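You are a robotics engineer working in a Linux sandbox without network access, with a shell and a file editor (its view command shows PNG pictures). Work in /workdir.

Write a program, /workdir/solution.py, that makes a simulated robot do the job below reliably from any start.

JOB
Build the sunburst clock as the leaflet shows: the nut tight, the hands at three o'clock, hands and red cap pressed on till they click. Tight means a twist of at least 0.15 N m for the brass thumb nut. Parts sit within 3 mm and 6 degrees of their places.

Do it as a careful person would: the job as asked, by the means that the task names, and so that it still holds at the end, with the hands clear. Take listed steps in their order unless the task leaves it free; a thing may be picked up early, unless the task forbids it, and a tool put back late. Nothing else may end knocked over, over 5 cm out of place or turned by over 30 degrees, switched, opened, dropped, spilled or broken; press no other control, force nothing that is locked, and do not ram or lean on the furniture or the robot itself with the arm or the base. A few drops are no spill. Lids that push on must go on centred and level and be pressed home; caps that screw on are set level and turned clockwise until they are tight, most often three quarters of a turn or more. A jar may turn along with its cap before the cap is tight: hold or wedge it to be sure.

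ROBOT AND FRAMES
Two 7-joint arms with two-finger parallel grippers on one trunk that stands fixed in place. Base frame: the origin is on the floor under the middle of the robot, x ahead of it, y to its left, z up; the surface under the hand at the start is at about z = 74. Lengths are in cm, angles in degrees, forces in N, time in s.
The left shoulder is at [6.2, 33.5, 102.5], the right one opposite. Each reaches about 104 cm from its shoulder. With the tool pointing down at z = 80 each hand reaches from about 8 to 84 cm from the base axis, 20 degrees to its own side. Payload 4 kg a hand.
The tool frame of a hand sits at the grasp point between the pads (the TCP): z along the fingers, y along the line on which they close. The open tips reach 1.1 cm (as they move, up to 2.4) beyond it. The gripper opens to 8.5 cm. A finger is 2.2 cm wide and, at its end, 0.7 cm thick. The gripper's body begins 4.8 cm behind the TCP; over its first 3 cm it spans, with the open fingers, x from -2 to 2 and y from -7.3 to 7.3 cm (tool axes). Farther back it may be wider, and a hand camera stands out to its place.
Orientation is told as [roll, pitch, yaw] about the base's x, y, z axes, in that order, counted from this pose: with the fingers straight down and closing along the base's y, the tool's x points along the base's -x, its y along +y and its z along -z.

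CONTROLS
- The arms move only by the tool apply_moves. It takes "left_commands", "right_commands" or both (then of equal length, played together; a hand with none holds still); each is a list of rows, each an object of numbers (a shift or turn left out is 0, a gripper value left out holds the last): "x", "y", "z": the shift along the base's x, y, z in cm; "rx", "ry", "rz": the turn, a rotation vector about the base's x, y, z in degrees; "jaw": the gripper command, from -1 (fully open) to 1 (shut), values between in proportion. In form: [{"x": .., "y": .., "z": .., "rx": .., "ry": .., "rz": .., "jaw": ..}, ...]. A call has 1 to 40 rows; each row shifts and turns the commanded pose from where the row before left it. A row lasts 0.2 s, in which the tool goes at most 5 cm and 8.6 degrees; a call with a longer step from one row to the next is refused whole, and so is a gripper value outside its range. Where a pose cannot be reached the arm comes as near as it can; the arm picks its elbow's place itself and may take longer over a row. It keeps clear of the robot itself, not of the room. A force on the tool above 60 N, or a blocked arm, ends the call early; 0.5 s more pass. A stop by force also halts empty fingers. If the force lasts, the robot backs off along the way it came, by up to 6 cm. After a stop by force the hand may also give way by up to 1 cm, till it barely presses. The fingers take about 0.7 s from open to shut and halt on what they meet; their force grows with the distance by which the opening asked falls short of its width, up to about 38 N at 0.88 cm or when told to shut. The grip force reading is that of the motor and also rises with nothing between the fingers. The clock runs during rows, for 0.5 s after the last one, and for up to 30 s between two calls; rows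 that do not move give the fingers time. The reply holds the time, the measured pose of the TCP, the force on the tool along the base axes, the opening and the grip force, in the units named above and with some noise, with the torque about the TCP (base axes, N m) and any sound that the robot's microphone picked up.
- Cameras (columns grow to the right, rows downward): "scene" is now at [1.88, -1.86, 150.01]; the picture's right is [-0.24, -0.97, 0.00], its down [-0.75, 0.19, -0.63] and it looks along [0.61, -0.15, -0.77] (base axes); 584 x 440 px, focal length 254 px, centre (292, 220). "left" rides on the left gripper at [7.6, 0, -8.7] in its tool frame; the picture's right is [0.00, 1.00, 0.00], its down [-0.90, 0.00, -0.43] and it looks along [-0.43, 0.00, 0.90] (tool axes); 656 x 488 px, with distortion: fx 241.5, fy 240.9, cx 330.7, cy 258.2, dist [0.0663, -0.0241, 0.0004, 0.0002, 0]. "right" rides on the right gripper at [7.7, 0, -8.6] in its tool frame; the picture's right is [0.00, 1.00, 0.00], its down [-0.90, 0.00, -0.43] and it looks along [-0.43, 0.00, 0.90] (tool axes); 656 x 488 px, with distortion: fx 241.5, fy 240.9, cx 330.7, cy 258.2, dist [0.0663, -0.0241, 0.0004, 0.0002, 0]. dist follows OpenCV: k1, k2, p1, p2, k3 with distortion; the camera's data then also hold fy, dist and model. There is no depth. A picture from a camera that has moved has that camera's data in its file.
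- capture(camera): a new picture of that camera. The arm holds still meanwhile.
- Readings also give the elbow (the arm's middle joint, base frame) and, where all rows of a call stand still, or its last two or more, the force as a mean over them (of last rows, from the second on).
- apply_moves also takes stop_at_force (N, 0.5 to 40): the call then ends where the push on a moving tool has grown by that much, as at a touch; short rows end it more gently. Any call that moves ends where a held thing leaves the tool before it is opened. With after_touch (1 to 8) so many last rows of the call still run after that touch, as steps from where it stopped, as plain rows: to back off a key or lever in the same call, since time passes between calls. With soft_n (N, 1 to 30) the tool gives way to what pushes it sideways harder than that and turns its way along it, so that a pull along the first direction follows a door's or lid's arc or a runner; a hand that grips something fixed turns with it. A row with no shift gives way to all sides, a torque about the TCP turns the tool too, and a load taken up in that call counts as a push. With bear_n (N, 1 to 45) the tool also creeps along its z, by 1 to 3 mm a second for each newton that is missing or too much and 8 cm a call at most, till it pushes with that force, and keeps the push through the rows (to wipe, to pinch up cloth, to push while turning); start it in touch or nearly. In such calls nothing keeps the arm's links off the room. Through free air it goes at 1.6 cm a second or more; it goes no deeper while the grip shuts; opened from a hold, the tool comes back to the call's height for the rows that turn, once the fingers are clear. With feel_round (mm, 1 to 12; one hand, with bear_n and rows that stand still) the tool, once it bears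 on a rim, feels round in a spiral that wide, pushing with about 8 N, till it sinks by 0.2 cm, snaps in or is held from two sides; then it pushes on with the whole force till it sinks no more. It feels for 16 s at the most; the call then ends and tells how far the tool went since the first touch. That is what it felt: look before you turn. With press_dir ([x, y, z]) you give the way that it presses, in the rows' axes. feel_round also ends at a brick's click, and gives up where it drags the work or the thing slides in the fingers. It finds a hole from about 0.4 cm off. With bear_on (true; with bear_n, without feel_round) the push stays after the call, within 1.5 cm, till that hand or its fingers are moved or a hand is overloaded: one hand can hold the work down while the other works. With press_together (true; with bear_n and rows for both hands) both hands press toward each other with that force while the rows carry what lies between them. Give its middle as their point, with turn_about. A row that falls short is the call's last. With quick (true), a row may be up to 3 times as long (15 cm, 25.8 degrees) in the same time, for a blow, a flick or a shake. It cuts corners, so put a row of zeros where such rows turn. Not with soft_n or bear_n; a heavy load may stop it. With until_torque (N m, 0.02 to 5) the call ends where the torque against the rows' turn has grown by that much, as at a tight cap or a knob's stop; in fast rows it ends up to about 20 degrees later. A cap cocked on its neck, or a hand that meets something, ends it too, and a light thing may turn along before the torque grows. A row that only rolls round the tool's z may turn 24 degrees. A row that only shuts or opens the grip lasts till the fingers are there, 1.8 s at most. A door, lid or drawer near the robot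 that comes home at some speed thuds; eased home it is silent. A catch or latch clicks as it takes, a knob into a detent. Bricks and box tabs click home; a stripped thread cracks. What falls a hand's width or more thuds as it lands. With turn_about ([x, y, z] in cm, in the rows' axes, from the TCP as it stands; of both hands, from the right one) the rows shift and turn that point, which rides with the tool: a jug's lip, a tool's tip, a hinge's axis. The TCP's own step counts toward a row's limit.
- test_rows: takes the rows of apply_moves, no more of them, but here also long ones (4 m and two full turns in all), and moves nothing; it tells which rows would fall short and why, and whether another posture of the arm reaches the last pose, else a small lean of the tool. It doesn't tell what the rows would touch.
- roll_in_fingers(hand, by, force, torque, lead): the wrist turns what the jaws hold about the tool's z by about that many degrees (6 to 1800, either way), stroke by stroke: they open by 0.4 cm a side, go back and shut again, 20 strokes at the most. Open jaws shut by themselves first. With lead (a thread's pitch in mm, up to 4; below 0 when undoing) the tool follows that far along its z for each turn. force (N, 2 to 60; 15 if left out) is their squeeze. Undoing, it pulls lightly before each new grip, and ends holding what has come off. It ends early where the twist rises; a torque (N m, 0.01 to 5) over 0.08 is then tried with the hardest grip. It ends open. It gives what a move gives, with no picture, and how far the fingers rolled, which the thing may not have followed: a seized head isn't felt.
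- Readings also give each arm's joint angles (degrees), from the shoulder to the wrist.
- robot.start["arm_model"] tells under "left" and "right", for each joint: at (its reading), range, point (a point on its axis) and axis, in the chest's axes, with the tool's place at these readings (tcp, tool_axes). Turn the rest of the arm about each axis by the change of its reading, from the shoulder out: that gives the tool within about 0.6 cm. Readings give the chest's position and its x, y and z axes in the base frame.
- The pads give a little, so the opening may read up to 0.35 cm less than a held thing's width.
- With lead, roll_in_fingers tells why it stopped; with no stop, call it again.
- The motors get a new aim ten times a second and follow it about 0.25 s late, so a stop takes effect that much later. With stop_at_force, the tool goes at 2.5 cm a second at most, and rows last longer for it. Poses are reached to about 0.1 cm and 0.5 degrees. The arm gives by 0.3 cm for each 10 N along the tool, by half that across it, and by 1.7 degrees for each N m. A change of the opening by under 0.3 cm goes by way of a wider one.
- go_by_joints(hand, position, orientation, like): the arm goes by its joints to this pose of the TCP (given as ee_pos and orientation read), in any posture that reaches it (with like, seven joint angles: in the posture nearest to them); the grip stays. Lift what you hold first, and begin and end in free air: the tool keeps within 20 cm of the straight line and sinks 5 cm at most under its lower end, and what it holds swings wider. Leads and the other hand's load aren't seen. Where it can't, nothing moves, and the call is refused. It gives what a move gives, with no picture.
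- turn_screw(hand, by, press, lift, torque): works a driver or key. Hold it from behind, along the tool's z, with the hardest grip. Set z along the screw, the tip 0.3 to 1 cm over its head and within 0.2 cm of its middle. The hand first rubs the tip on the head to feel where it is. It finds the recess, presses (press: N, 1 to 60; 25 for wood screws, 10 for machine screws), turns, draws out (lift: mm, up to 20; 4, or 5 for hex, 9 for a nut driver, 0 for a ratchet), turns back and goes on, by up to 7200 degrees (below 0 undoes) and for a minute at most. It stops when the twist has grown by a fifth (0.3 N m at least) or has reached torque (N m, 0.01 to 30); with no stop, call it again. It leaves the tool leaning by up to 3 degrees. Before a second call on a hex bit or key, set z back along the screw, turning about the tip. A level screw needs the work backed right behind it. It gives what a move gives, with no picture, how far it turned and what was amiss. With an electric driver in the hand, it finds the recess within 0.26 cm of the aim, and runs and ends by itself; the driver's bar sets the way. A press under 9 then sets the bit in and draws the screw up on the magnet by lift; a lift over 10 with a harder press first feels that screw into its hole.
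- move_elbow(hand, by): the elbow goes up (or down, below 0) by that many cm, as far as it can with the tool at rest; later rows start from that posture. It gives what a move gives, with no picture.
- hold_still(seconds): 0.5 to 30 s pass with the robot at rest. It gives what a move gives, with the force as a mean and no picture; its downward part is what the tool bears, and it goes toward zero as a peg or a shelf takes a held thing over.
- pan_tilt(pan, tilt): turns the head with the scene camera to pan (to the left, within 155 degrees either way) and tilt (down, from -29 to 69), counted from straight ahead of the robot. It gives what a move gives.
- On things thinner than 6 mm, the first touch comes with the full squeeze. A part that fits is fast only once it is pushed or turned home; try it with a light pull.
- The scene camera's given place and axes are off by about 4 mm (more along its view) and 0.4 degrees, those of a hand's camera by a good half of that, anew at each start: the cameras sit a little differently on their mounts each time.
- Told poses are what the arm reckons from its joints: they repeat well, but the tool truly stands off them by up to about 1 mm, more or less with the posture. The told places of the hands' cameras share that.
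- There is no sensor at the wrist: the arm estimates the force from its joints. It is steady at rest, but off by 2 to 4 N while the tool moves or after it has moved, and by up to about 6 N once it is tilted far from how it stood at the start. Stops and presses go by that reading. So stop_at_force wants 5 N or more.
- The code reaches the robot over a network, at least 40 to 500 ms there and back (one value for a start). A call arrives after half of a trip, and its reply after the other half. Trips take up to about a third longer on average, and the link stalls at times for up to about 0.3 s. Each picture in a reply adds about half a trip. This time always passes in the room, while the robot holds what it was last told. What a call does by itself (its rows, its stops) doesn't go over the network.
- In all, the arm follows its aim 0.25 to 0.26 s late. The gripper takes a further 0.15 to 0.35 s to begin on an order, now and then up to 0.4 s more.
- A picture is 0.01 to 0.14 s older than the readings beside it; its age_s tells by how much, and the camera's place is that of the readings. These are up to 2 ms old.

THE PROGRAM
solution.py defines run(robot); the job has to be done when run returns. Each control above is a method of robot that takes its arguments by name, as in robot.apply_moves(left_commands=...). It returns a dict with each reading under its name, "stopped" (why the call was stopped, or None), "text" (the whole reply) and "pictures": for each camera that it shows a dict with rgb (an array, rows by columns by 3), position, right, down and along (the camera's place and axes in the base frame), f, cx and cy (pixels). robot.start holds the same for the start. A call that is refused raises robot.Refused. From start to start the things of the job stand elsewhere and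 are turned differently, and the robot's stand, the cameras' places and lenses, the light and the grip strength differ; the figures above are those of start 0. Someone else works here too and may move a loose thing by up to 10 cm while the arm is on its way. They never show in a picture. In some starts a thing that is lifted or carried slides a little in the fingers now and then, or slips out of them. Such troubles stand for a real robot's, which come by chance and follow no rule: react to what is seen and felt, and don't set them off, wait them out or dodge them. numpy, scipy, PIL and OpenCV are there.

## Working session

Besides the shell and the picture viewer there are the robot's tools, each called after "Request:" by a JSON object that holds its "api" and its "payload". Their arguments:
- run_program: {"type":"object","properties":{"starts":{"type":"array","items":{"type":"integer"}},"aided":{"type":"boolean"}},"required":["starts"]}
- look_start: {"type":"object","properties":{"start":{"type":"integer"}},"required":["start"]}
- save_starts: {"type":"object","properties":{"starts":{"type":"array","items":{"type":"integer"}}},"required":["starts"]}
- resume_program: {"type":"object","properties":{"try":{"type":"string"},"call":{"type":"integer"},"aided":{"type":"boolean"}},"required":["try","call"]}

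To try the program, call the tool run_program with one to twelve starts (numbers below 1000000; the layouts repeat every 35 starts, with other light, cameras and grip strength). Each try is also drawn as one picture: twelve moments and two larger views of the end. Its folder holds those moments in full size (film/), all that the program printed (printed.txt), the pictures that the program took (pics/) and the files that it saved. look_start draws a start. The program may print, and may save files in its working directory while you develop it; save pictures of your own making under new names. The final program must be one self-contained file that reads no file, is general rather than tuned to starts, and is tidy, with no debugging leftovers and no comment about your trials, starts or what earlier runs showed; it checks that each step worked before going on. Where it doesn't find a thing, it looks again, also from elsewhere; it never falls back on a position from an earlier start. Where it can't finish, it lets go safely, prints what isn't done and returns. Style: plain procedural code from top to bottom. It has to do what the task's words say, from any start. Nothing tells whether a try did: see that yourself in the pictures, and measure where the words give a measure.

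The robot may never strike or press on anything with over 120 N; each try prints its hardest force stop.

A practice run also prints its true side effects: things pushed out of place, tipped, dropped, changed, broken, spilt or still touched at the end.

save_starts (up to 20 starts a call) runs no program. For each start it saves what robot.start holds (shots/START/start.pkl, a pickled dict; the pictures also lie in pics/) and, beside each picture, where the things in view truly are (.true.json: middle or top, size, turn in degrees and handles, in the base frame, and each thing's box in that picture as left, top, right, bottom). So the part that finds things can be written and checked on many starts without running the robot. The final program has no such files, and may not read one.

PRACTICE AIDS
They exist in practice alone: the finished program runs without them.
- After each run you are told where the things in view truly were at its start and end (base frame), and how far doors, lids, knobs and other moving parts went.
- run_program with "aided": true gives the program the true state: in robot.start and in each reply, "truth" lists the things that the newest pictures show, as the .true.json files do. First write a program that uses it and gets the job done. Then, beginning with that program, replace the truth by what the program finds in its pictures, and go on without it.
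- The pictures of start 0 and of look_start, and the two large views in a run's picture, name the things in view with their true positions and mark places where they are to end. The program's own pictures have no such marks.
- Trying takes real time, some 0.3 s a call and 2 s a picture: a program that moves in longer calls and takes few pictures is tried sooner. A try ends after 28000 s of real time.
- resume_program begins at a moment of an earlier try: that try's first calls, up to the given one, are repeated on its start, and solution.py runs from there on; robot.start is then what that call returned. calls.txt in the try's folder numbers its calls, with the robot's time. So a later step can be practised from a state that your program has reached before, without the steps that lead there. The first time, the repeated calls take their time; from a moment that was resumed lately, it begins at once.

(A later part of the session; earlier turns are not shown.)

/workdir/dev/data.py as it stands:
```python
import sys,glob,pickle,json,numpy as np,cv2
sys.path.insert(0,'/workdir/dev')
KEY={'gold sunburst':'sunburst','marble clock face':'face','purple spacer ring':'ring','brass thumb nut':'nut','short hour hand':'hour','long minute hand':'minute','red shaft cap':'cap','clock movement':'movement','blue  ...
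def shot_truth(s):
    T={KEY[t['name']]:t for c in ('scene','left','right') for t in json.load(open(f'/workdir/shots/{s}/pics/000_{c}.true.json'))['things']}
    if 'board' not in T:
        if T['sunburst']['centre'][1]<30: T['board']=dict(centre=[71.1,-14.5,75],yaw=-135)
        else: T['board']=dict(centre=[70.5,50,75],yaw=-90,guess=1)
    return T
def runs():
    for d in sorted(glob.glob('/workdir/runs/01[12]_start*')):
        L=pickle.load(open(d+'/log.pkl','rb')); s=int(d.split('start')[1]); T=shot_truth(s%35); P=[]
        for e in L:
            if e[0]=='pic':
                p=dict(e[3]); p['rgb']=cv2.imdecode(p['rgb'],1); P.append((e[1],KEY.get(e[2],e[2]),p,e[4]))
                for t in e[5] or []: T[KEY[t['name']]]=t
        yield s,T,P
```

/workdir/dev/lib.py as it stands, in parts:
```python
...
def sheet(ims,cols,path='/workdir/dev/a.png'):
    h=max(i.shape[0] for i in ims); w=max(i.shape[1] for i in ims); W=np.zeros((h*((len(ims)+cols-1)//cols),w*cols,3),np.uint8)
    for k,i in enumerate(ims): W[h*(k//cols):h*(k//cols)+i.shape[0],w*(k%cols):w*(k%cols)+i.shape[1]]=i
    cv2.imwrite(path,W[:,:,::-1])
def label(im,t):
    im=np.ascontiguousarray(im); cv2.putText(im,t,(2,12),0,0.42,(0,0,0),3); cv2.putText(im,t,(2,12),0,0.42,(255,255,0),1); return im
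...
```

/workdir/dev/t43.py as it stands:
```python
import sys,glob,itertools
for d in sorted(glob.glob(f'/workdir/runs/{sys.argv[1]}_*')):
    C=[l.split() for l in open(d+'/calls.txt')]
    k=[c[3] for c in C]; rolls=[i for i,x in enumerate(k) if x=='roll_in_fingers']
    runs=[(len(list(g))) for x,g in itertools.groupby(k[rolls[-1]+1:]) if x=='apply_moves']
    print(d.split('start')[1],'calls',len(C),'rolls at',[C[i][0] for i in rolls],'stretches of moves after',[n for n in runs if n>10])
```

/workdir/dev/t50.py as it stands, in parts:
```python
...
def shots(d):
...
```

Request:
{"api": "run_program", "payload": {"starts": [73030,74000,74001,74002,74003,74004,74005,74006,74007,74008,74009,74010]}}

```text
start 73030: the program ran to its end; ended at 768 s after 320 calls; force stops 0; side effects: none; picture: runs/069_start73030/film.png
truly, at the start (base frame, cm): gold sunburst middle [62.4, 80.3, 75.7], turned -2.0 degrees; marble clock face middle [72.6, 42.3, 75.7], turned -61.0 degrees; purple spacer ring middle [60.6, 18.9, 75.2], turned 44.0 degrees; brass thumb nut middle [66.7, 24.5, 75.2], turned 106.0 degrees; short hour hand middle [59.8, 33.0, 75.2], turned 93.0 degrees; long minute hand middle [59.1, 26.5, 75.2], turned -91.0 degrees; red shaft cap middle [57.5, 14.3, 75.4], turned 94.0 degrees; clock movement middle [67.5, 55.0, 78.3], turned -90.0 degrees; blue project board middle [65.5, 55.0, 75.0], turned -90.0 degrees
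truly, at the end (base frame, cm): gold sunburst middle [67.5, 55.0, 77.3], turned -91.0 degrees; marble clock face middle [67.5, 55.0, 77.8], turned -91.0 degrees; purple spacer ring middle [67.5, 55.0, 77.8], turned 40.0 degrees; brass thumb nut middle [67.5, 55.0, 78.7], turned 84.0 degrees; short hour hand middle [67.5, 53.6, 79.8], turned -91.0 degrees; long minute hand middle [69.8, 55.0, 80.7], turned -90.0 degrees; red shaft cap middle [67.5, 55.0, 81.7], turned 94.0 degrees; blue project board middle [65.5, 55.0, 75.0], turned -90.0 degrees; clock leaflet middle [98.0, 56.7, 87.3], turned -96.0 degrees

start 74000: the program ran to its end; ended at 841 s after 338 calls; force stops 0; side effects: none; picture: runs/069_start74000/film.png
truly, at the start (base frame, cm): gold sunburst middle [90.0, 0.9, 75.7], turned -133.0 degrees; marble clock face middle [60.7, -38.9, 75.7], turned -52.0 degrees; purple spacer ring middle [58.5, -22.5, 75.2], turned -34.0 degrees; brass thumb nut middle [47.3, -41.5, 75.2], turned 158.0 degrees; short hour hand middle [43.8, -20.9, 75.2], turned -138.0 degrees; long minute hand middle [47.5, -27.1, 75.2], turned -135.0 degrees; red shaft cap middle [47.2, -33.1, 75.4], turned 5.0 degrees; blue project board middle [71.1, -14.5, 75.0], turned -135.0 degrees; clock leaflet middle [88.7, -42.1, 87.3], turned -130.0 degrees; clock movement middle [72.5, -15.9, 78.3], turned -135.0 degrees
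truly, at the end (base frame, cm): gold sunburst middle [72.5, -15.9, 77.3], turned -137.0 degrees; marble clock face middle [72.5, -15.9, 77.8], turned -137.0 degrees; purple spacer ring middle [72.5, -15.9, 77.8], turned -38.0 degrees; brass thumb nut middle [72.5, -16.0, 78.7], turned 138.0 degrees; short hour hand middle [71.4, -16.9, 79.8], turned -137.0 degrees; long minute hand middle [74.0, -17.6, 80.7], turned -136.0 degrees; red shaft cap middle [72.5, -16.0, 81.7], turned 3.0 degrees; clock movement middle [72.5, -16.0, 78.3], turned -135.0 degrees; blue project board middle [71.1, -14.5, 75.0], turned -135.0 degrees; clock leaflet middle [88.7, -42.1, 87.3], turned -130.0 degrees

start 74001: the program ran to its end; ended at 844 s after 359 calls; force stops 0; side effects: none; picture: runs/069_start74001/film.png
truly, at the start (base frame, cm): gold sunburst middle [64.0, 69.9, 75.7], turned 142.0 degrees; marble clock face middle [77.4, 14.9, 75.7], turned 78.0 degrees; purple spacer ring middle [74.0, 40.3, 75.2], turned 176.0 degrees; brass thumb nut middle [63.1, 10.5, 75.2], turned 110.0 degrees; short hour hand middle [57.6, 35.6, 75.2], turned 139.0 degrees; long minute hand middle [50.9, 20.0, 75.2], turned 17.0 degrees; red shaft cap middle [58.4, 9.5, 75.4], turned -102.0 degrees; blue project board middle [65.5, 45.0, 75.0], turned -90.0 degrees; clock movement middle [67.5, 45.0, 78.3], turned -90.0 degrees
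truly, at the end (base frame, cm): gold sunburst middle [67.5, 45.0, 77.3], turned -92.0 degrees; marble clock face middle [67.5, 45.0, 77.8], turned -92.0 degrees; purple spacer ring middle [67.5, 45.0, 77.8], turned 172.0 degrees; brass thumb nut middle [67.5, 45.0, 78.7], turned 92.0 degrees; short hour hand middle [67.5, 43.6, 79.8], turned -91.0 degrees; long minute hand middle [69.8, 45.0, 80.7], turned -91.0 degrees; red shaft cap middle [67.5, 45.0, 81.7], turned -106.0 degrees; blue project board middle [65.5, 45.0, 75.0], turned -90.0 degrees; clock leaflet middle [95.1, 52.5, 87.3], turned -95.0 degrees

start 74002: the program ran to its end; ended at 1034 s after 386 calls; force stops 0; side effects: none; picture: runs/069_start74002/film.png
truly, at the start (base frame, cm): gold sunburst middle [92.8, 6.1, 75.7], turned 24.0 degrees; marble clock face middle [66.7, -30.8, 75.7], turned -47.0 degrees; purple spacer ring middle [58.5, -13.2, 75.2], turned 68.0 degrees; brass thumb nut middle [54.0, -37.3, 75.2], turned -129.0 degrees; short hour hand middle [61.8, -19.3, 75.2], turned -86.0 degrees; long minute hand middle [48.1, -27.4, 75.2], turned 176.0 degrees; red shaft cap middle [43.6, -25.0, 75.4], turned 124.0 degrees; clock movement middle [72.5, -15.9, 78.3], turned -135.0 degrees; blue project board middle [71.1, -14.5, 75.0], turned -135.0 degrees
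truly, at the end (base frame, cm): gold sunburst middle [72.5, -15.9, 77.3], turned -138.0 degrees; marble clock face middle [72.5, -15.9, 77.8], turned -138.0 degrees; purple spacer ring middle [72.5, -16.0, 77.8], turned 66.0 degrees; brass thumb nut middle [72.5, -16.0, 78.7], turned -152.0 degrees; short hour hand middle [71.5, -16.9, 79.8], turned -138.0 degrees; long minute hand middle [74.0, -17.6, 80.7], turned -137.0 degrees; red shaft cap middle [72.5, -16.0, 81.7], turned 122.0 degrees; clock movement middle [72.5, -16.0, 78.3], turned -135.0 degrees; blue project board middle [71.1, -14.5, 75.0], turned -135.0 degrees; clock leaflet middle [98.0, -33.6, 87.3], turned -124.0 degrees

start 74003: the program ran to its end; ended at 784 s after 294 calls; force stops 0; side effects: none; picture: runs/069_start74003/film.png
truly, at the start (base frame, cm): gold sunburst middle [89.0, 10.0, 75.7], turned 172.0 degrees; marble clock face middle [59.2, -33.5, 75.7], turned -45.0 degrees; purple spacer ring middle [58.0, -49.8, 75.2], turned -107.0 degrees; brass thumb nut middle [42.6, -31.1, 75.2], turned 62.0 degrees; short hour hand middle [54.3, -11.7, 75.2], turned -11.0 degrees; long minute hand middle [45.5, -21.1, 75.2], turned 31.0 degrees; red shaft cap middle [34.0, -32.0, 75.4], turned -127.0 degrees
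truly, at the end (base frame, cm): gold sunburst middle [72.5, -16.0, 77.3], turned -137.0 degrees; marble clock face middle [72.5, -16.0, 77.8], turned -138.0 degrees; purple spacer ring middle [72.5, -16.0, 77.8], turned -111.0 degrees; brass thumb nut middle [72.5, -16.0, 78.7], turned 39.0 degrees; short hour hand middle [71.4, -16.9, 79.8], turned -137.0 degrees; long minute hand middle [74.0, -17.6, 80.7], turned -137.0 degrees; red shaft cap middle [72.5, -16.0, 81.7], turned -126.0 degrees; clock movement middle [72.5, -16.0, 78.3], turned -135.0 degrees; blue project board middle [71.1, -14.5, 75.0], turned -135.0 degrees; clock leaflet middle [90.8, -41.5, 87.3], turned -135.0 degrees

start 74004: the program ran to its end; ended at 899 s after 350 calls; force stops 0; side effects: none; picture: runs/069_start74004/film.png
truly, at the start (base frame, cm): gold sunburst middle [63.2, 62.5, 75.7], turned -156.0 degrees; marble clock face middle [67.3, 21.3, 75.7], turned 46.0 degrees; purple spacer ring middle [49.9, -0.1, 75.2], turned -150.0 degrees; brass thumb nut middle [62.6, 6.5, 75.2], turned -40.0 degrees; short hour hand middle [46.6, 30.2, 75.2], turned 104.0 degrees; long minute hand middle [47.6, 17.4, 75.2], turned -29.0 degrees; red shaft cap middle [50.8, 9.0, 75.4], turned -95.0 degrees; clock movement middle [62.5, 40.0, 78.3], turned -90.0 degrees; blue project board middle [60.5, 40.0, 75.0], turned -90.0 degrees
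truly, at the end (base frame, cm): gold sunburst middle [62.4, 40.1, 77.3], turned -93.0 degrees; marble clock face middle [62.4, 40.1, 77.8], turned -93.0 degrees; purple spacer ring middle [62.4, 40.0, 77.8], turned -155.0 degrees; brass thumb nut middle [62.5, 40.1, 78.7], turned -49.0 degrees; short hour hand middle [62.4, 38.7, 79.8], turned -91.0 degrees; long minute hand middle [64.7, 40.0, 80.7], turned -91.0 degrees; red shaft cap middle [62.5, 40.1, 81.7], turned -94.0 degrees; blue project board middle [60.5, 40.0, 75.0], turned -90.0 degrees; clock leaflet middle [93.2, 45.8, 87.3], turned -98.0 degrees

start 74005: the program ran to its end; ended at 832 s after 349 calls; force stops 0; side effects: none; picture: runs/069_start74005/film.png
truly, at the start (base frame, cm): gold sunburst middle [86.7, 3.1, 75.7], turned -8.0 degrees; marble clock face middle [60.8, -34.7, 75.7], turned -120.0 degrees; purple spacer ring middle [48.5, -20.8, 75.2], turned 61.0 degrees; brass thumb nut middle [46.8, -41.9, 75.2], turned -173.0 degrees; short hour hand middle [64.2, -17.0, 75.2], turned 51.0 degrees; long minute hand middle [50.0, -28.4, 75.2], turned -65.0 degrees; red shaft cap middle [38.5, -26.0, 75.4], turned -162.0 degrees; blue project board middle [71.1, -14.5, 75.0], turned -135.0 degrees; clock movement middle [72.5, -15.9, 78.3], turned -135.0 degrees
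truly, at the end (base frame, cm): gold sunburst middle [72.5, -15.9, 77.3], turned -138.0 degrees; marble clock face middle [72.5, -15.9, 77.8], turned -138.0 degrees; purple spacer ring middle [72.5, -16.0, 77.8], turned 57.0 degrees; brass thumb nut middle [72.5, -16.0, 78.7], turned 166.0 degrees; short hour hand middle [71.5, -16.9, 79.8], turned -138.0 degrees; long minute hand middle [74.0, -17.6, 80.7], turned -137.0 degrees; red shaft cap middle [72.5, -16.0, 81.7], turned -164.0 degrees; clock movement middle [72.5, -16.0, 78.3], turned -135.0 degrees; blue project board middle [71.1, -14.5, 75.0], turned -135.0 degrees; clock leaflet middle [97.7, -33.9, 87.3], turned -134.0 degrees

start 74006: the program ran to its end; ended at 761 s after 328 calls; force stops 0; side effects: none; picture: runs/069_start74006/film.png
truly, at the start (base frame, cm): gold sunburst middle [66.0, 80.9, 75.7], turned -74.0 degrees; marble clock face middle [73.2, 36.0, 75.7], turned -135.0 degrees; purple spacer ring middle [70.0, 10.4, 75.2], turned 121.0 degrees; brass thumb nut middle [61.9, 15.3, 75.2], turned -172.0 degrees; short hour hand middle [55.4, 30.1, 75.2], turned -62.0 degrees; long minute hand middle [52.5, 19.0, 75.2], turned -108.0 degrees; red shaft cap middle [54.1, 11.3, 75.4], turned -105.0 degrees; blue project board middle [65.5, 50.0, 75.0], turned -90.0 degrees; clock movement middle [67.5, 50.0, 78.3], turned -90.0 degrees
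truly, at the end (base frame, cm): gold sunburst middle [67.5, 50.0, 77.3], turned -92.0 degrees; marble clock face middle [67.5, 50.0, 77.8], turned -92.0 degrees; purple spacer ring middle [67.6, 50.0, 77.8], turned 117.0 degrees; brass thumb nut middle [67.5, 50.0, 78.7], turned 175.0 degrees; short hour hand middle [67.5, 48.6, 79.8], turned -91.0 degrees; long minute hand middle [69.8, 49.9, 80.7], turned -91.0 degrees; red shaft cap middle [67.5, 50.0, 81.7], turned -106.0 degrees; blue project board middle [65.5, 50.0, 75.0], turned -90.0 degrees; clock leaflet middle [97.4, 54.9, 87.3], turned -95.0 degrees

start 74007: the program ran to its end; ended at 725 s after 292 calls; force stops 0; side effects: none; picture: runs/069_start74007/film.png
truly, at the start (base frame, cm): gold sunburst middle [61.2, 62.2, 75.7], turned 115.0 degrees; marble clock face middle [69.5, 21.4, 75.7], turned 107.0 degrees; purple spacer ring middle [76.5, 2.3, 75.2], turned 159.0 degrees; brass thumb nut middle [59.2, 8.0, 75.2], turned -58.0 degrees; short hour hand middle [50.6, 26.8, 75.2], turned -93.0 degrees; long minute hand middle [44.9, 16.0, 75.2], turned 159.0 degrees; red shaft cap middle [54.6, 0.4, 75.4], turned 120.0 degrees; clock movement middle [62.5, 40.0, 78.3], turned -90.0 degrees; blue project board middle [60.5, 40.0, 75.0], turned -90.0 degrees
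truly, at the end (base frame, cm): gold sunburst middle [62.5, 40.1, 77.3], turned -93.0 degrees; marble clock face middle [62.5, 40.1, 77.8], turned -94.0 degrees; purple spacer ring middle [62.5, 40.1, 77.8], turned 156.0 degrees; brass thumb nut middle [62.5, 40.0, 78.7], turned -83.0 degrees; short hour hand middle [62.4, 38.6, 79.8], turned -92.0 degrees; long minute hand middle [64.7, 40.0, 80.7], turned -91.0 degrees; red shaft cap middle [62.5, 40.0, 81.7], turned 118.0 degrees; blue project board middle [60.5, 40.0, 75.0], turned -90.0 degrees; clock leaflet middle [91.5, 39.0, 87.3], turned -84.0 degrees

start 74008: the program ran to its end; ended at 832 s after 340 calls; force stops 0; side effects: none; picture: runs/069_start74008/film.png
truly, at the start (base frame, cm): gold sunburst middle [92.8, 4.5, 75.7], turned 20.0 degrees; marble clock face middle [60.8, -34.6, 75.7], turned -120.0 degrees; purple spacer ring middle [44.2, -47.6, 75.1], turned -24.0 degrees; brass thumb nut middle [52.9, -44.3, 75.2], turned 0.0 degrees; short hour hand middle [58.5, -15.6, 75.2], turned 115.0 degrees; long minute hand middle [44.5, -27.8, 75.2], turned 59.0 degrees; red shaft cap middle [37.4, -33.3, 75.4], turned -18.0 degrees; blue project board middle [71.1, -14.5, 75.0], turned -135.0 degrees; clock movement middle [72.5, -15.9, 78.3], turned -135.0 degrees
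truly, at the end (base frame, cm): gold sunburst middle [72.4, -15.9, 77.3], turned -138.0 degrees; marble clock face middle [72.5, -15.9, 77.8], turned -138.0 degrees; purple spacer ring middle [72.4, -15.9, 77.8], turned -28.0 degrees; brass thumb nut middle [72.4, -15.9, 78.7], turned -24.0 degrees; short hour hand middle [71.4, -16.9, 79.8], turned -137.0 degrees; long minute hand middle [74.0, -17.6, 80.7], turned -136.0 degrees; red shaft cap middle [72.4, -15.9, 81.7], turned -21.0 degrees; clock movement middle [72.4, -15.9, 78.3], turned -135.0 degrees; blue project board middle [71.1, -14.5, 75.0], turned -135.0 degrees; clock leaflet middle [91.6, -39.4, 87.3], turned -128.0 degrees

start 74009: the program ran to its end; ended at 881 s after 325 calls; force stops 0; side effects: none; picture: runs/069_start74009/film.png
truly, at the start (base frame, cm): gold sunburst middle [62.1, 75.6, 75.7], turned 107.0 degrees; marble clock face middle [65.9, 34.1, 75.7], turned -124.0 degrees; purple spacer ring middle [63.9, 5.7, 74.4], turned 11.0 degrees; brass thumb nut middle [68.9, 16.4, 75.2], turned -65.0 degrees; short hour hand middle [50.5, 32.8, 75.2], turned -179.0 degrees; long minute hand middle [51.7, 24.6, 75.2], turned -145.0 degrees; red shaft cap middle [58.9, 6.7, 74.6], turned 54.0 degrees; blue project board middle [65.5, 50.0, 75.0], turned -90.0 degrees; clock movement middle [67.5, 50.0, 78.3], turned -90.0 degrees
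truly, at the end (base frame, cm): gold sunburst middle [67.6, 50.1, 77.3], turned -91.0 degrees; marble clock face middle [67.6, 50.0, 77.8], turned -92.0 degrees; purple spacer ring middle [67.6, 50.1, 77.8], turned -38.0 degrees; brass thumb nut middle [67.5, 50.0, 78.7], turned -88.0 degrees; short hour hand middle [67.5, 48.6, 79.8], turned -91.0 degrees; long minute hand middle [69.8, 50.0, 80.7], turned -91.0 degrees; red shaft cap middle [67.5, 50.0, 81.7], turned 53.0 degrees; blue project board middle [65.5, 50.0, 75.0], turned -90.0 degrees; clock leaflet middle [95.9, 54.8, 87.3], turned -96.0 degrees

start 74010: the program ran to its end; ended at 842 s after 346 calls; force stops 0; side effects: none; picture: runs/069_start74010/film.png
truly, at the start (base frame, cm): gold sunburst middle [62.4, 80.3, 75.7], turned -2.0 degrees; marble clock face middle [72.6, 42.3, 75.7], turned -61.0 degrees; purple spacer ring middle [60.6, 18.9, 75.2], turned 44.0 degrees; brass thumb nut middle [66.7, 24.5, 75.2], turned 106.0 degrees; short hour hand middle [59.8, 33.0, 75.2], turned 93.0 degrees; long minute hand middle [59.1, 26.5, 75.2], turned -91.0 degrees; red shaft cap middle [57.5, 14.3, 75.4], turned 94.0 degrees; blue project board middle [65.5, 55.0, 75.0], turned -90.0 degrees; clock movement middle [67.5, 55.0, 78.3], turned -90.0 degrees
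truly, at the end (base frame, cm): gold sunburst middle [67.6, 55.0, 77.3], turned -92.0 degrees; marble clock face middle [67.6, 55.0, 77.8], turned -92.0 degrees; purple spacer ring middle [67.6, 55.0, 77.8], turned 41.0 degrees; brass thumb nut middle [67.5, 55.0, 78.7], turned 84.0 degrees; short hour hand middle [67.5, 53.6, 79.8], turned -91.0 degrees; long minute hand middle [69.8, 54.9, 80.7], turned -91.0 degrees; red shaft cap middle [67.5, 55.0, 81.7], turned 94.0 degrees; blue project board middle [65.5, 55.0, 75.0], turned -90.0 degrees; clock leaflet middle [98.0, 56.6, 87.3], turned -96.0 degrees
```

```bash
cd /workdir; cat runs/069_*/printed.txt | wc -c; python3 dev/t50.py 069; python3 dev/t43.py 069
```

```text
0
73030 True 8 34:0.9/2 57:7.5/2 84:7.4/2 111:7.5/2 135:7.4/2 244:7.5/3 272:7.4/2 299:7.5/2
74000 True 7 58:7.5/2 85:7.3/2 114:7.4/2 138:7.5/2 264:7.6/2 291:7.5/2 318:7.5/2
74001 True 9 34:1.1/2 63:7.5/2 90:0.9/2 107:7.4/3 135:7.6/2 159:7.5/2 283:7.5/3 311:7.5/2 338:7.5/2
74002 True 12 34:1.0/2 63:1.1/2 97:10.4/7 114:1.1/2 131:10.9/6 157:7.5/2 184:7.4/2 213:7.4/2 239:7.4/2 309:7.4/2 336:7.4/2 365:7.5/2
74003 True 8 45:7.6/2 72:7.4/2 99:7.4/2 123:7.5/2 202:7.4/2 229:7.4/2 256:1.0/2 273:7.4/2
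74004 True 9 40:7.6/2 69:7.4/2 96:7.5/2 120:10.0/6 135:8.0/6 150:7.4/2 271:7.4/3 301:7.4/2 328:7.5/2
74005 True 8 34:1.0/2 68:7.5/3 96:7.4/2 123:7.5/2 147:7.5/2 271:7.4/3 299:7.5/2 328:7.5/2
74006 True 8 34:1.0/2 57:7.6/2 97:7.3/2 126:7.5/2 152:7.4/2 248:7.4/2 277:7.4/2 306:7.5/2
74007 True 8 43:7.5/2 70:7.4/2 97:1.0/2 114:7.4/2 138:7.4/2 217:7.5/2 244:7.4/2 271:7.4/2
74008 True 9 51:1.0/2 68:7.5/2 95:7.4/2 122:1.4/2 139:7.5/2 163:7.5/2 263:7.5/3 291:7.5/3 319:7.4/2
74009 True 8 34:1.0/2 57:7.6/3 85:7.4/2 112:8.2/2 136:7.4/2 239:7.5/2 277:7.5/2 304:8.3/2
74010 True 8 34:0.9/2 57:7.5/2 84:7.4/2 111:7.5/2 146:7.5/2 270:7.5/3 298:7.5/2 325:7.5/2
73030 calls 320 rolls at ['142', '144', '146', '148'] stretches of moves after [74]
74000 calls 338 rolls at ['147', '149', '151', '153'] stretches of moves after [89]
74001 calls 359 rolls at ['166', '168', '170', '172'] stretches of moves after [89]
74002 calls 386 rolls at ['246', '248', '250', '252'] stretches of moves after [35]
74003 calls 294 rolls at ['130', '132', '134', '136'] stretches of moves after [44]
74004 calls 350 rolls at ['157', '159', '161', '163'] stretches of moves after [86]
74005 calls 349 rolls at ['154', '156', '158', '160'] stretches of moves after [89]
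74006 calls 328 rolls at ['161', '163', '165', '167'] stretches of moves after [59]
74007 calls 292 rolls at ['145', '147', '149', '151'] stretches of moves after [44]
74008 calls 340 rolls at ['170', '172', '174', '176'] stretches of moves after [65]
74009 calls 325 rolls at ['143', '145', '147', '149'] stretches of moves after [68]
74010 calls 346 rolls at ['153', '155', '157', '159'] stretches of moves after [89]
```

Request:
{"api": "run_program", "payload": {"starts": [74011,74012,74013,74014,74015,74016,74017,74018,74019,74020,74021,74022]}}

```text
start 74011: the program ran to its end; ended at 1094 s after 408 calls; force stops 0; side effects: none; picture: runs/070_start74011/film.png
truly, at the start (base frame, cm): gold sunburst middle [95.0, 9.5, 75.7], turned 14.0 degrees; marble clock face middle [63.1, -32.0, 75.7], turned -180.0 degrees; purple spacer ring middle [32.3, -37.0, 74.8], turned -28.0 degrees; brass thumb nut middle [52.2, -41.6, 75.2], turned -23.0 degrees; short hour hand middle [50.9, -13.4, 75.2], turned 127.0 degrees; long minute hand middle [45.3, -20.2, 75.2], turned 146.0 degrees; red shaft cap middle [41.1, -37.4, 75.4], turned -47.0 degrees; blue project board middle [71.1, -14.5, 75.0], turned -135.0 degrees; clock movement middle [72.5, -15.9, 78.3], turned -135.0 degrees
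truly, at the end (base frame, cm): gold sunburst middle [72.4, -15.9, 77.3], turned -137.0 degrees; marble clock face middle [72.5, -15.9, 77.8], turned -137.0 degrees; purple spacer ring middle [72.5, -15.9, 77.8], turned -34.0 degrees; brass thumb nut middle [72.5, -15.9, 78.7], turned -54.0 degrees; short hour hand middle [71.5, -16.9, 79.8], turned -137.0 degrees; long minute hand middle [74.0, -17.6, 80.7], turned -137.0 degrees; red shaft cap middle [72.5, -15.9, 81.7], turned -49.0 degrees; clock movement middle [72.5, -15.9, 78.3], turned -135.0 degrees; blue project board middle [71.1, -14.5, 75.0], turned -135.0 degrees; clock leaflet middle [89.4, -40.7, 87.3], turned -137.0 degrees

start 74012: the program ran to its end; ended at 907 s after 344 calls; force stops 0; side effects: none; picture: runs/070_start74012/film.png
truly, at the start (base frame, cm): gold sunburst middle [62.3, 60.1, 75.7], turned -36.0 degrees; marble clock face middle [69.2, 23.6, 75.7], turned 0.0 degrees; purple spacer ring middle [73.5, -4.5, 74.4], turned 161.0 degrees; brass thumb nut middle [67.2, 7.2, 75.2], turned -156.0 degrees; short hour hand middle [47.8, 28.9, 75.2], turned -179.0 degrees; long minute hand middle [49.5, 8.0, 75.2], turned 127.0 degrees; red shaft cap middle [57.0, 3.4, 75.4], turned -122.0 degrees; clock movement middle [62.5, 40.0, 78.3], turned -90.0 degrees; blue project board middle [60.5, 40.0, 75.0], turned -90.0 degrees
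truly, at the end (base frame, cm): gold sunburst middle [62.5, 40.0, 77.3], turned -91.0 degrees; marble clock face middle [62.5, 40.0, 77.8], turned -91.0 degrees; purple spacer ring middle [62.5, 40.0, 77.8], turned 158.0 degrees; brass thumb nut middle [62.5, 40.0, 78.7], turned -175.0 degrees; short hour hand middle [62.5, 38.6, 79.8], turned -91.0 degrees; long minute hand middle [64.8, 40.0, 80.7], turned -90.0 degrees; red shaft cap middle [62.5, 40.0, 81.7], turned -122.0 degrees; blue project board middle [60.5, 40.0, 75.0], turned -90.0 degrees; clock leaflet middle [90.1, 35.8, 87.3], turned -91.0 degrees

start 74013: the program ran to its end; ended at 798 s after 325 calls; force stops 0; side effects: none; picture: runs/070_start74013/film.png
truly, at the start (base frame, cm): gold sunburst middle [84.9, 4.8, 75.7], turned 98.0 degrees; marble clock face middle [60.0, -29.9, 75.7], turned 125.0 degrees; purple spacer ring middle [52.5, -48.5, 75.2], turned 113.0 degrees; brass thumb nut middle [38.7, -40.8, 75.2], turned -69.0 degrees; short hour hand middle [53.8, -14.9, 75.2], turned -95.0 degrees; long minute hand middle [40.6, -26.9, 75.2], turned -159.0 degrees; red shaft cap middle [34.7, -27.8, 75.4], turned -79.0 degrees; blue project board middle [71.1, -14.5, 75.0], turned -135.0 degrees; clock movement middle [72.5, -15.9, 78.3], turned -135.0 degrees
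truly, at the end (base frame, cm): gold sunburst middle [72.5, -15.9, 77.3], turned -137.0 degrees; marble clock face middle [72.5, -15.9, 77.8], turned -137.0 degrees; purple spacer ring middle [72.5, -15.9, 77.8], turned 110.0 degrees; brass thumb nut middle [72.5, -16.0, 78.7], turned -95.0 degrees; short hour hand middle [71.5, -16.9, 79.8], turned -137.0 degrees; long minute hand middle [74.0, -17.6, 80.7], turned -136.0 degrees; red shaft cap middle [72.5, -16.0, 81.7], turned -79.0 degrees; clock movement middle [72.5, -16.0, 78.3], turned -135.0 degrees; blue project board middle [71.1, -14.5, 75.0], turned -135.0 degrees; clock leaflet middle [95.4, -34.5, 87.3], turned -144.0 degrees

start 74014: the program ran to its end; ended at 758 s after 302 calls; force stops 0; side effects: none; picture: runs/070_start74014/film.png
truly, at the start (base frame, cm): gold sunburst middle [98.7, 5.1, 75.7], turned -134.0 degrees; marble clock face middle [65.5, -29.5, 75.7], turned -77.0 degrees; purple spacer ring middle [45.1, -35.9, 75.2], turned 22.0 degrees; brass thumb nut middle [43.7, -50.4, 74.4], turned -161.0 degrees; short hour hand middle [48.6, -16.8, 75.2], turned -9.0 degrees; long minute hand middle [49.2, -25.8, 75.2], turned -164.0 degrees; red shaft cap middle [46.7, -30.9, 75.4], turned 133.0 degrees; blue project board middle [71.1, -14.5, 75.0], turned -135.0 degrees; clock movement middle [72.5, -15.9, 78.3], turned -135.0 degrees
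truly, at the end (base frame, cm): gold sunburst middle [72.4, -16.0, 77.3], turned -136.0 degrees; marble clock face middle [72.5, -16.0, 77.8], turned -136.0 degrees; purple spacer ring middle [72.5, -16.0, 77.8], turned 18.0 degrees; brass thumb nut middle [72.5, -16.0, 78.7], turned -180.0 degrees; short hour hand middle [71.5, -16.9, 79.8], turned -137.0 degrees; long minute hand middle [74.0, -17.6, 80.7], turned -136.0 degrees; red shaft cap middle [72.5, -16.0, 81.7], turned 132.0 degrees; clock movement middle [72.5, -16.0, 78.3], turned -135.0 degrees; blue project board middle [71.1, -14.5, 75.0], turned -135.0 degrees; clock leaflet middle [100.0, -28.0, 87.3], turned -140.0 degrees

start 74015: the program ran to its end; ended at 723 s after 280 calls; force stops 0; side effects: none; picture: runs/070_start74015/film.png
truly, at the start (base frame, cm): gold sunburst middle [60.9, 76.2, 75.7], turned -57.0 degrees; marble clock face middle [83.4, 10.7, 75.5], turned -95.0 degrees; purple spacer ring middle [50.3, 9.4, 75.2], turned -173.0 degrees; brass thumb nut middle [63.4, 5.9, 75.2], turned 162.0 degrees; short hour hand middle [51.5, 28.1, 75.2], turned 47.0 degrees; long minute hand middle [57.7, 19.5, 75.2], turned -90.0 degrees; red shaft cap middle [58.8, 4.7, 75.4], turned -69.0 degrees; blue project board middle [65.5, 45.0, 75.0], turned -90.0 degrees; clock movement middle [67.5, 45.0, 78.3], turned -90.0 degrees
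truly, at the end (base frame, cm): gold sunburst middle [67.5, 45.1, 77.3], turned -91.0 degrees; marble clock face middle [67.6, 45.1, 77.8], turned -91.0 degrees; purple spacer ring middle [67.6, 45.0, 77.8], turned -176.0 degrees; brass thumb nut middle [67.5, 45.0, 78.7], turned 142.0 degrees; short hour hand middle [67.5, 43.6, 79.8], turned -90.0 degrees; long minute hand middle [69.8, 45.0, 80.7], turned -90.0 degrees; red shaft cap middle [67.5, 45.0, 81.7], turned -71.0 degrees; blue project board middle [65.5, 45.0, 75.0], turned -90.0 degrees; clock leaflet middle [98.1, 47.7, 87.3], turned -85.0 degrees

start 74016: the program ran to its end; ended at 904 s after 365 calls; force stops 0; side effects: none; picture: runs/070_start74016/film.png
truly, at the start (base frame, cm): gold sunburst middle [62.7, 61.0, 75.7], turned 59.0 degrees; marble clock face middle [68.8, 23.4, 75.7], turned -139.0 degrees; purple spacer ring middle [54.6, -2.8, 74.9], turned 113.0 degrees; brass thumb nut middle [70.4, -3.0, 74.9], turned -50.0 degrees; short hour hand middle [55.7, 16.9, 75.2], turned 90.0 degrees; long minute hand middle [51.0, 13.2, 75.2], turned 37.0 degrees; red shaft cap middle [51.5, 3.5, 75.4], turned 43.0 degrees; clock movement middle [62.5, 40.0, 78.3], turned -90.0 degrees; blue project board middle [60.5, 40.0, 75.0], turned -90.0 degrees
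truly, at the end (base frame, cm): gold sunburst middle [62.6, 40.0, 77.3], turned -90.0 degrees; marble clock face middle [62.5, 39.9, 77.8], turned -90.0 degrees; purple spacer ring middle [62.5, 40.0, 77.8], turned 103.0 degrees; brass thumb nut middle [62.5, 40.0, 78.7], turned -76.0 degrees; short hour hand middle [62.5, 38.6, 79.8], turned -90.0 degrees; long minute hand middle [64.8, 40.0, 80.7], turned -90.0 degrees; red shaft cap middle [62.5, 40.0, 81.7], turned 42.0 degrees; blue project board middle [60.5, 40.0, 75.0], turned -90.0 degrees; clock leaflet middle [89.8, 34.3, 87.3], turned -91.0 degrees

start 74017: the program ran to its end; ended at 836 s after 320 calls; force stops 0; side effects: none; picture: runs/070_start74017/film.png
truly, at the start (base frame, cm): gold sunburst middle [94.5, 7.9, 75.7], turned -42.0 degrees; marble clock face middle [57.6, -32.4, 75.7], turned -125.0 degrees; purple spacer ring middle [55.1, -47.9, 75.2], turned 54.0 degrees; brass thumb nut middle [49.6, -43.4, 75.2], turned 12.0 degrees; short hour hand middle [49.2, -15.9, 75.2], turned 48.0 degrees; long minute hand middle [47.8, -26.1, 75.2], turned 121.0 degrees; red shaft cap middle [39.4, -33.2, 75.4], turned -45.0 degrees; clock movement middle [72.5, -15.9, 78.3], turned -135.0 degrees; blue project board middle [71.1, -14.5, 75.0], turned -135.0 degrees
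truly, at the end (base frame, cm): gold sunburst middle [72.5, -16.0, 77.3], turned -137.0 degrees; marble clock face middle [72.5, -16.0, 77.8], turned -137.0 degrees; purple spacer ring middle [72.5, -16.0, 77.8], turned 51.0 degrees; brass thumb nut middle [72.5, -16.0, 78.7], turned -23.0 degrees; short hour hand middle [71.4, -16.9, 79.8], turned -137.0 degrees; long minute hand middle [74.0, -17.6, 80.7], turned -136.0 degrees; red shaft cap middle [72.5, -16.0, 81.7], turned -47.0 degrees; clock movement middle [72.5, -16.0, 78.3], turned -135.0 degrees; blue project board middle [71.1, -14.5, 75.0], turned -135.0 degrees; clock leaflet middle [94.5, -33.5, 87.3], turned -138.0 degrees

start 74018: the program ran to its end; ended at 755 s after 309 calls; force stops 0; side effects: none; picture: runs/070_start74018/film.png
truly, at the start (base frame, cm): gold sunburst middle [74.8, 67.8, 75.7], turned -99.0 degrees; marble clock face middle [77.2, 31.4, 75.7], turned 8.0 degrees; purple spacer ring middle [65.6, 37.2, 75.2], turned 72.0 degrees; brass thumb nut middle [67.9, 12.0, 75.2], turned -125.0 degrees; short hour hand middle [65.5, 26.8, 75.2], turned 142.0 degrees; long minute hand middle [54.5, 19.8, 75.2], turned 179.0 degrees; red shaft cap middle [61.1, 4.0, 75.4], turned 24.0 degrees; blue project board middle [70.5, 45.0, 75.0], turned -90.0 degrees; clock movement middle [72.5, 45.0, 78.3], turned -90.0 degrees
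truly, at the end (base frame, cm): gold sunburst middle [72.5, 45.0, 77.3], turned -91.0 degrees; marble clock face middle [72.5, 45.0, 77.8], turned -91.0 degrees; purple spacer ring middle [72.5, 45.0, 77.8], turned 70.0 degrees; brass thumb nut middle [72.5, 45.0, 78.7], turned -148.0 degrees; short hour hand middle [72.5, 43.6, 79.8], turned -90.0 degrees; long minute hand middle [74.8, 45.0, 80.7], turned -91.0 degrees; red shaft cap middle [72.5, 45.0, 81.7], turned 23.0 degrees; blue project board middle [70.5, 45.0, 75.0], turned -90.0 degrees; clock leaflet middle [101.3, 51.9, 87.3], turned -88.0 degrees

start 74019: the program ran to its end; ended at 771 s after 312 calls; force stops 0; side effects: none; picture: runs/070_start74019/film.png
truly, at the start (base frame, cm): gold sunburst middle [85.5, 0.1, 75.7], turned -144.0 degrees; marble clock face middle [65.5, -28.3, 75.7], turned 134.0 degrees; purple spacer ring middle [36.5, -42.5, 74.4], turned -172.0 degrees; brass thumb nut middle [48.6, -37.4, 75.2], turned -90.0 degrees; short hour hand middle [59.0, -13.6, 75.2], turned -125.0 degrees; long minute hand middle [47.8, -27.8, 75.2], turned -91.0 degrees; red shaft cap middle [39.0, -25.2, 75.4], turned 149.0 degrees
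truly, at the end (base frame, cm): gold sunburst middle [72.5, -15.9, 77.3], turned -138.0 degrees; marble clock face middle [72.5, -16.0, 77.8], turned -137.0 degrees; purple spacer ring middle [72.5, -16.0, 77.8], turned -131.0 degrees; brass thumb nut middle [72.5, -15.9, 78.7], turned -117.0 degrees; short hour hand middle [71.4, -16.9, 79.8], turned -137.0 degrees; long minute hand middle [74.0, -17.6, 80.7], turned -136.0 degrees; red shaft cap middle [72.5, -15.9, 81.7], turned 148.0 degrees; clock movement middle [72.5, -15.9, 78.3], turned -135.0 degrees; blue project board middle [71.1, -14.5, 75.0], turned -135.0 degrees; clock leaflet middle [87.9, -42.7, 87.3], turned -133.0 degrees

start 74020: the program ran to its end; ended at 962 s after 368 calls; force stops 0; side effects: none; picture: runs/070_start74020/film.png
truly, at the start (base frame, cm): gold sunburst middle [66.0, 56.4, 75.7], turned 4.0 degrees; marble clock face middle [70.5, 14.5, 75.7], turned 79.0 degrees; purple spacer ring middle [73.6, -2.5, 75.0], turned -46.0 degrees; brass thumb nut middle [55.6, -0.8, 75.2], turned -125.0 degrees; short hour hand middle [50.8, 23.3, 75.2], turned 5.0 degrees; long minute hand middle [54.4, 14.5, 75.2], turned -149.0 degrees; red shaft cap middle [50.9, 2.5, 75.4], turned 19.0 degrees; clock movement middle [62.5, 40.0, 78.3], turned -90.0 degrees; blue project board middle [60.5, 40.0, 75.0], turned -90.0 degrees
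truly, at the end (base frame, cm): gold sunburst middle [62.5, 40.0, 77.3], turned -93.0 degrees; marble clock face middle [62.4, 40.0, 77.8], turned -93.0 degrees; purple spacer ring middle [62.4, 40.0, 77.8], turned -50.0 degrees; brass thumb nut middle [62.5, 40.0, 78.7], turned -144.0 degrees; short hour hand middle [62.5, 38.6, 79.8], turned -91.0 degrees; long minute hand middle [64.7, 40.0, 80.7], turned -91.0 degrees; red shaft cap middle [62.5, 40.0, 81.7], turned 19.0 degrees; blue project board middle [60.5, 40.0, 75.0], turned -90.0 degrees; clock leaflet middle [91.4, 50.4, 87.3], turned -87.0 degrees

start 74021: the program ran to its end; ended at 829 s after 318 calls; force stops 0; side effects: none; picture: runs/070_start74021/film.png
truly, at the start (base frame, cm): gold sunburst middle [66.9, 70.1, 75.7], turned 57.0 degrees; marble clock face middle [71.5, 36.2, 75.7], turned 13.0 degrees; purple spacer ring middle [75.7, 21.2, 75.2], turned 127.0 degrees; brass thumb nut middle [64.0, 22.9, 75.2], turned -141.0 degrees; short hour hand middle [50.2, 37.3, 75.2], turned -112.0 degrees; long minute hand middle [51.0, 26.6, 75.2], turned 149.0 degrees; red shaft cap middle [53.6, 9.9, 75.4], turned -145.0 degrees; blue project board middle [65.5, 50.0, 75.0], turned -90.0 degrees; clock movement middle [67.5, 50.0, 78.3], turned -90.0 degrees
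truly, at the end (base frame, cm): gold sunburst middle [67.5, 50.0, 77.3], turned -91.0 degrees; marble clock face middle [67.5, 50.0, 77.8], turned -91.0 degrees; purple spacer ring middle [67.6, 50.0, 77.8], turned 124.0 degrees; brass thumb nut middle [67.5, 50.0, 78.7], turned -164.0 degrees; short hour hand middle [67.5, 48.6, 79.8], turned -90.0 degrees; long minute hand middle [69.8, 49.9, 80.7], turned -91.0 degrees; red shaft cap middle [67.5, 50.0, 81.7], turned -138.0 degrees; blue project board middle [65.5, 50.0, 75.0], turned -90.0 degrees; clock leaflet middle [96.1, 52.0, 87.3], turned -85.0 degrees

start 74022: the program ran to its end; ended at 963 s after 351 calls; force stops 0; side effects: none; picture: runs/070_start74022/film.png
truly, at the start (base frame, cm): gold sunburst middle [62.3, 71.6, 75.7], turned 137.0 degrees; marble clock face middle [72.4, 38.2, 75.7], turned -167.0 degrees; purple spacer ring middle [81.6, 24.8, 75.2], turned 85.0 degrees; brass thumb nut middle [63.1, 15.8, 75.2], turned 44.0 degrees; short hour hand middle [49.8, 38.2, 75.2], turned -55.0 degrees; long minute hand middle [57.1, 28.1, 75.2], turned -179.0 degrees; red shaft cap middle [52.6, 16.8, 75.4], turned -65.0 degrees; blue project board middle [65.5, 50.0, 75.0], turned -90.0 degrees; clock movement middle [67.5, 50.0, 78.3], turned -90.0 degrees
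truly, at the end (base frame, cm): gold sunburst middle [67.6, 50.0, 77.3], turned -93.0 degrees; marble clock face middle [67.5, 50.0, 77.8], turned -92.0 degrees; purple spacer ring middle [67.6, 50.0, 77.8], turned 79.0 degrees; brass thumb nut middle [67.5, 50.0, 78.7], turned 26.0 degrees; short hour hand middle [67.5, 48.6, 79.8], turned -91.0 degrees; long minute hand middle [69.8, 50.0, 80.7], turned -91.0 degrees; red shaft cap middle [67.5, 50.0, 81.7], turned -67.0 degrees; blue project board middle [65.5, 50.0, 75.0], turned -90.0 degrees; clock leaflet middle [97.0, 55.4, 87.3], turned -89.0 degrees
```

```bash
cd /workdir; cat runs/070_*/printed.txt | wc -c; python3 dev/t50.py 070; cmp solution.py dev/final_069.py && echo same; cd dev && cat > t56.py <<'E'
import sys,cv2
args=sys.argv[1:]; sys.argv=['x']
exec(open('t50.py').read().split('for pat')[0])
from lib import sheet,label
ims=[]; ends=[]
for d in sorted(glob.glob('/workdir/runs/069_*')+glob.glob('/workdir/runs/070_*')):
    P,_,_=shots(d); s=d.split('start')[1]
    def pic(p,size): return cv2.resize(cv2.imread(p[5][:-5]+'.png')[::-1,::-1,::-1],size)
    for A,B,C in zip(P,P[1:],P[2:]):
        dz=A[2][2]-B[2][2]
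        if 2.4<dz<3.5 and np.linalg.norm(A[2][:2]-B[2][:2])<1.2 and A[4]@B[4]>0.97 and B[0]-A[0]>=3 and B[2][2]<79 and C[0]-B[0]>=5:
            print(s,B[0],C[0]); ims+=[label(pic(B,(230,171)),f'{s} held {B[0]}'),label(pic(C,(230,171)),f'{s} next {C[0]}')]
    ends.append(label(cv2.resize(pic(P[-1],(656,488))[110:370,170:490],(230,187)),s))
sheet(ims,6); sheet(ends,6,'/workdir/dev/b.png')
E
python3 t56.py
```

```text
0
74011 True 11 34:0.9/2 68:9.5/7 85:1.0/2 102:7.5/2 140:7.4/2 167:1.5/2 184:7.5/2 208:7.5/2 332:7.5/3 360:7.4/2 387:7.5/2
74012 True 9 43:0.9/2 66:7.5/2 93:7.3/2 120:1.8/2 137:7.5/2 163:7.5/2 269:7.4/2 296:7.5/2 323:7.5/2
74013 True 10 34:1.0/2 68:1.1/2 85:7.5/2 112:7.4/2 139:7.4/2 163:7.5/2 232:7.4/2 259:7.5/2 288:1.0/2 305:7.5/2
74014 True 9 34:0.9/2 67:7.6/2 95:7.4/2 122:7.4/2 146:8.7/6 161:8.2/2 227:7.5/2 254:7.5/2 281:7.5/2
74015 True 8 43:7.5/2 70:0.6/2 87:7.5/2 114:7.6/2 138:7.5/2 205:7.5/2 232:7.5/2 259:7.4/2
74016 True 10 54:1.0/2 77:7.4/2 104:7.4/2 131:1.4/2 148:7.5/2 182:1.5/2 200:7.6/2 285:7.6/3 313:7.5/2 342:7.5/2
74017 True 10 45:10.9/7 77:7.5/2 104:7.4/2 131:7.4/2 155:8.0/6 170:7.4/2 228:9.7/6 243:7.4/2 270:7.5/2 299:7.4/2
74018 True 9 34:0.9/2 57:1.0/2 80:7.6/2 107:7.3/2 134:7.5/2 160:7.5/2 233:7.4/3 261:7.4/2 288:7.4/2
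74019 True 9 34:0.9/2 57:1.0/2 80:7.6/2 107:7.4/2 134:8.3/2 158:7.4/2 237:7.5/2 264:7.4/2 291:7.4/2
74020 True 8 54:7.5/2 81:7.4/3 119:1.4/2 137:7.5/2 163:7.5/2 287:7.5/2 316:7.4/2 345:7.3/2
74021 True 10 34:1.0/2 57:13.6/6 72:7.5/2 99:7.4/2 128:7.5/2 152:7.5/2 228:7.5/2 255:7.6/2 282:9.4/6 297:7.4/2
74022 True 9 34:1.0/2 57:7.5/2 84:7.4/2 111:1.0/2 128:7.4/2 152:7.4/2 276:7.5/2 303:7.5/2 330:7.6/2
same
74002 97 104
74002 131 137
74004 120 126
74004 135 141
74011 68 75
74014 146 152
74017 45 52
74017 155 161
74017 228 234
74021 57 63
74021 282 288
```

View /workdir/dev/a.png

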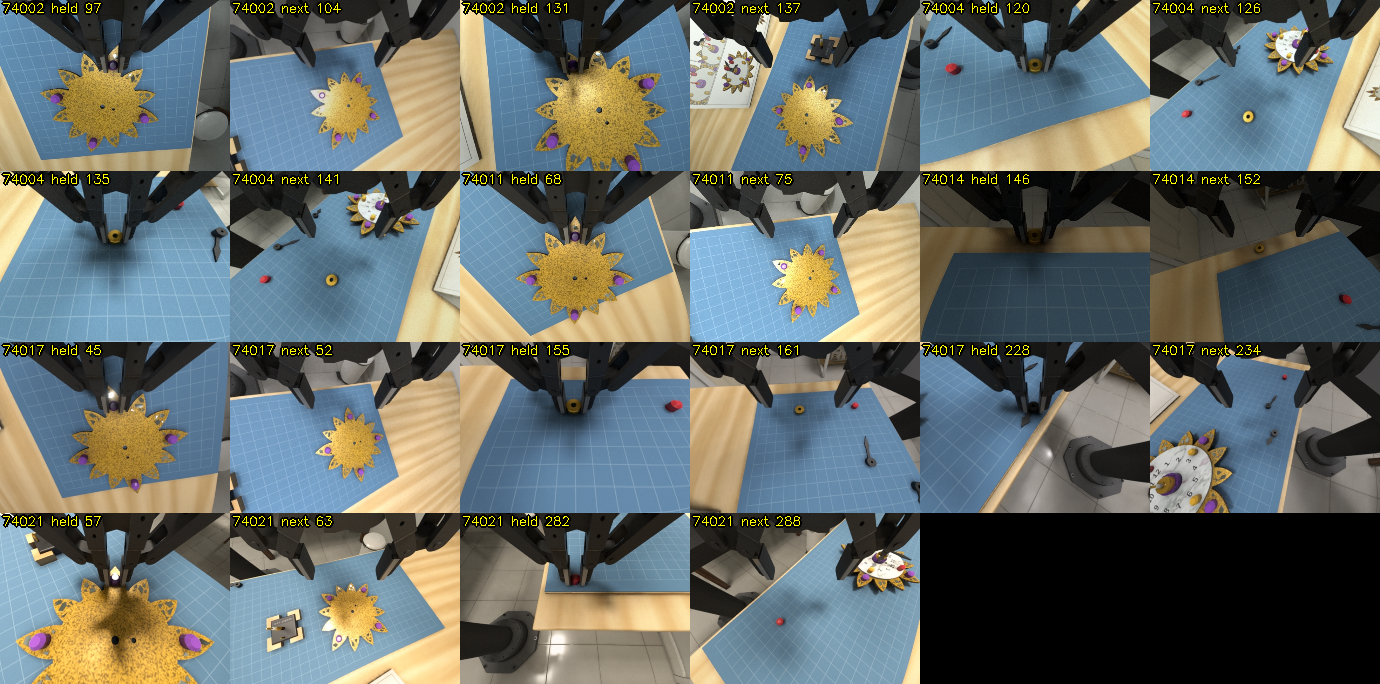

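View /workdir/dev/b.png

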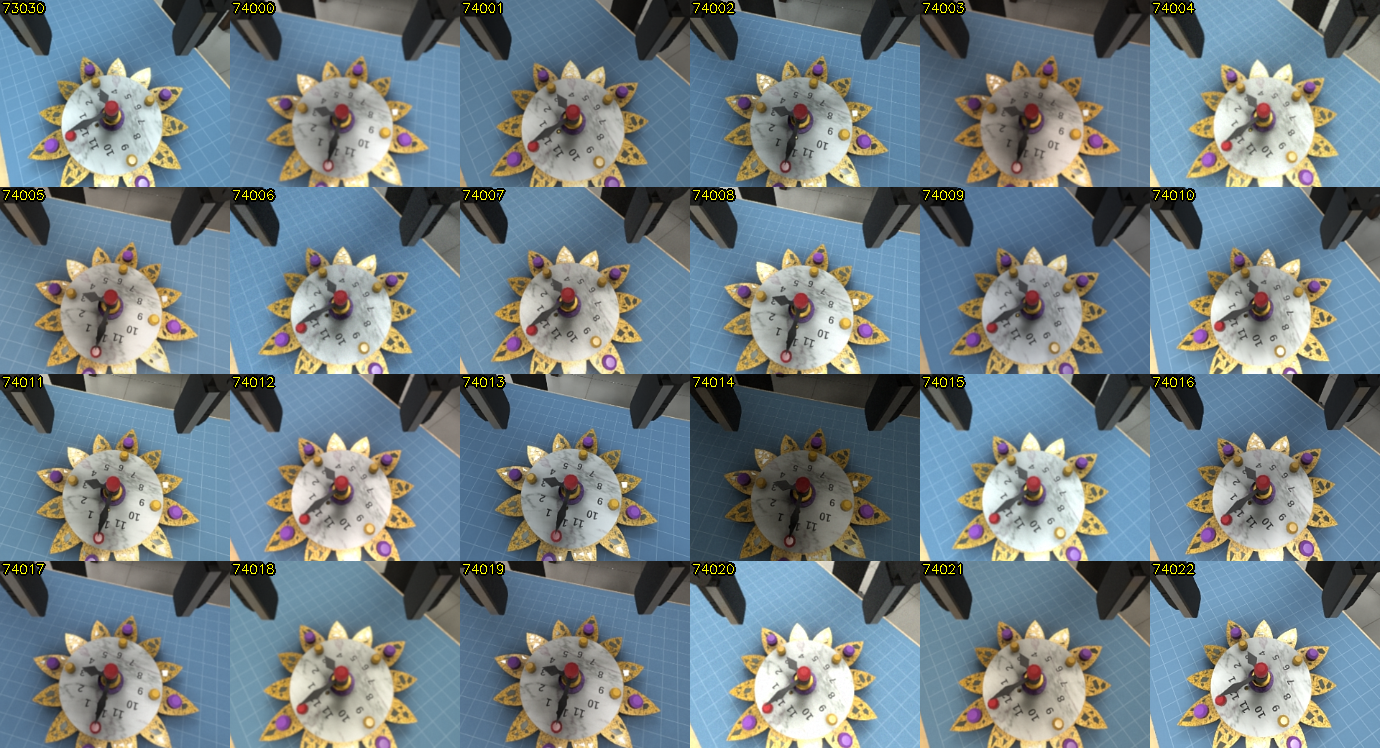

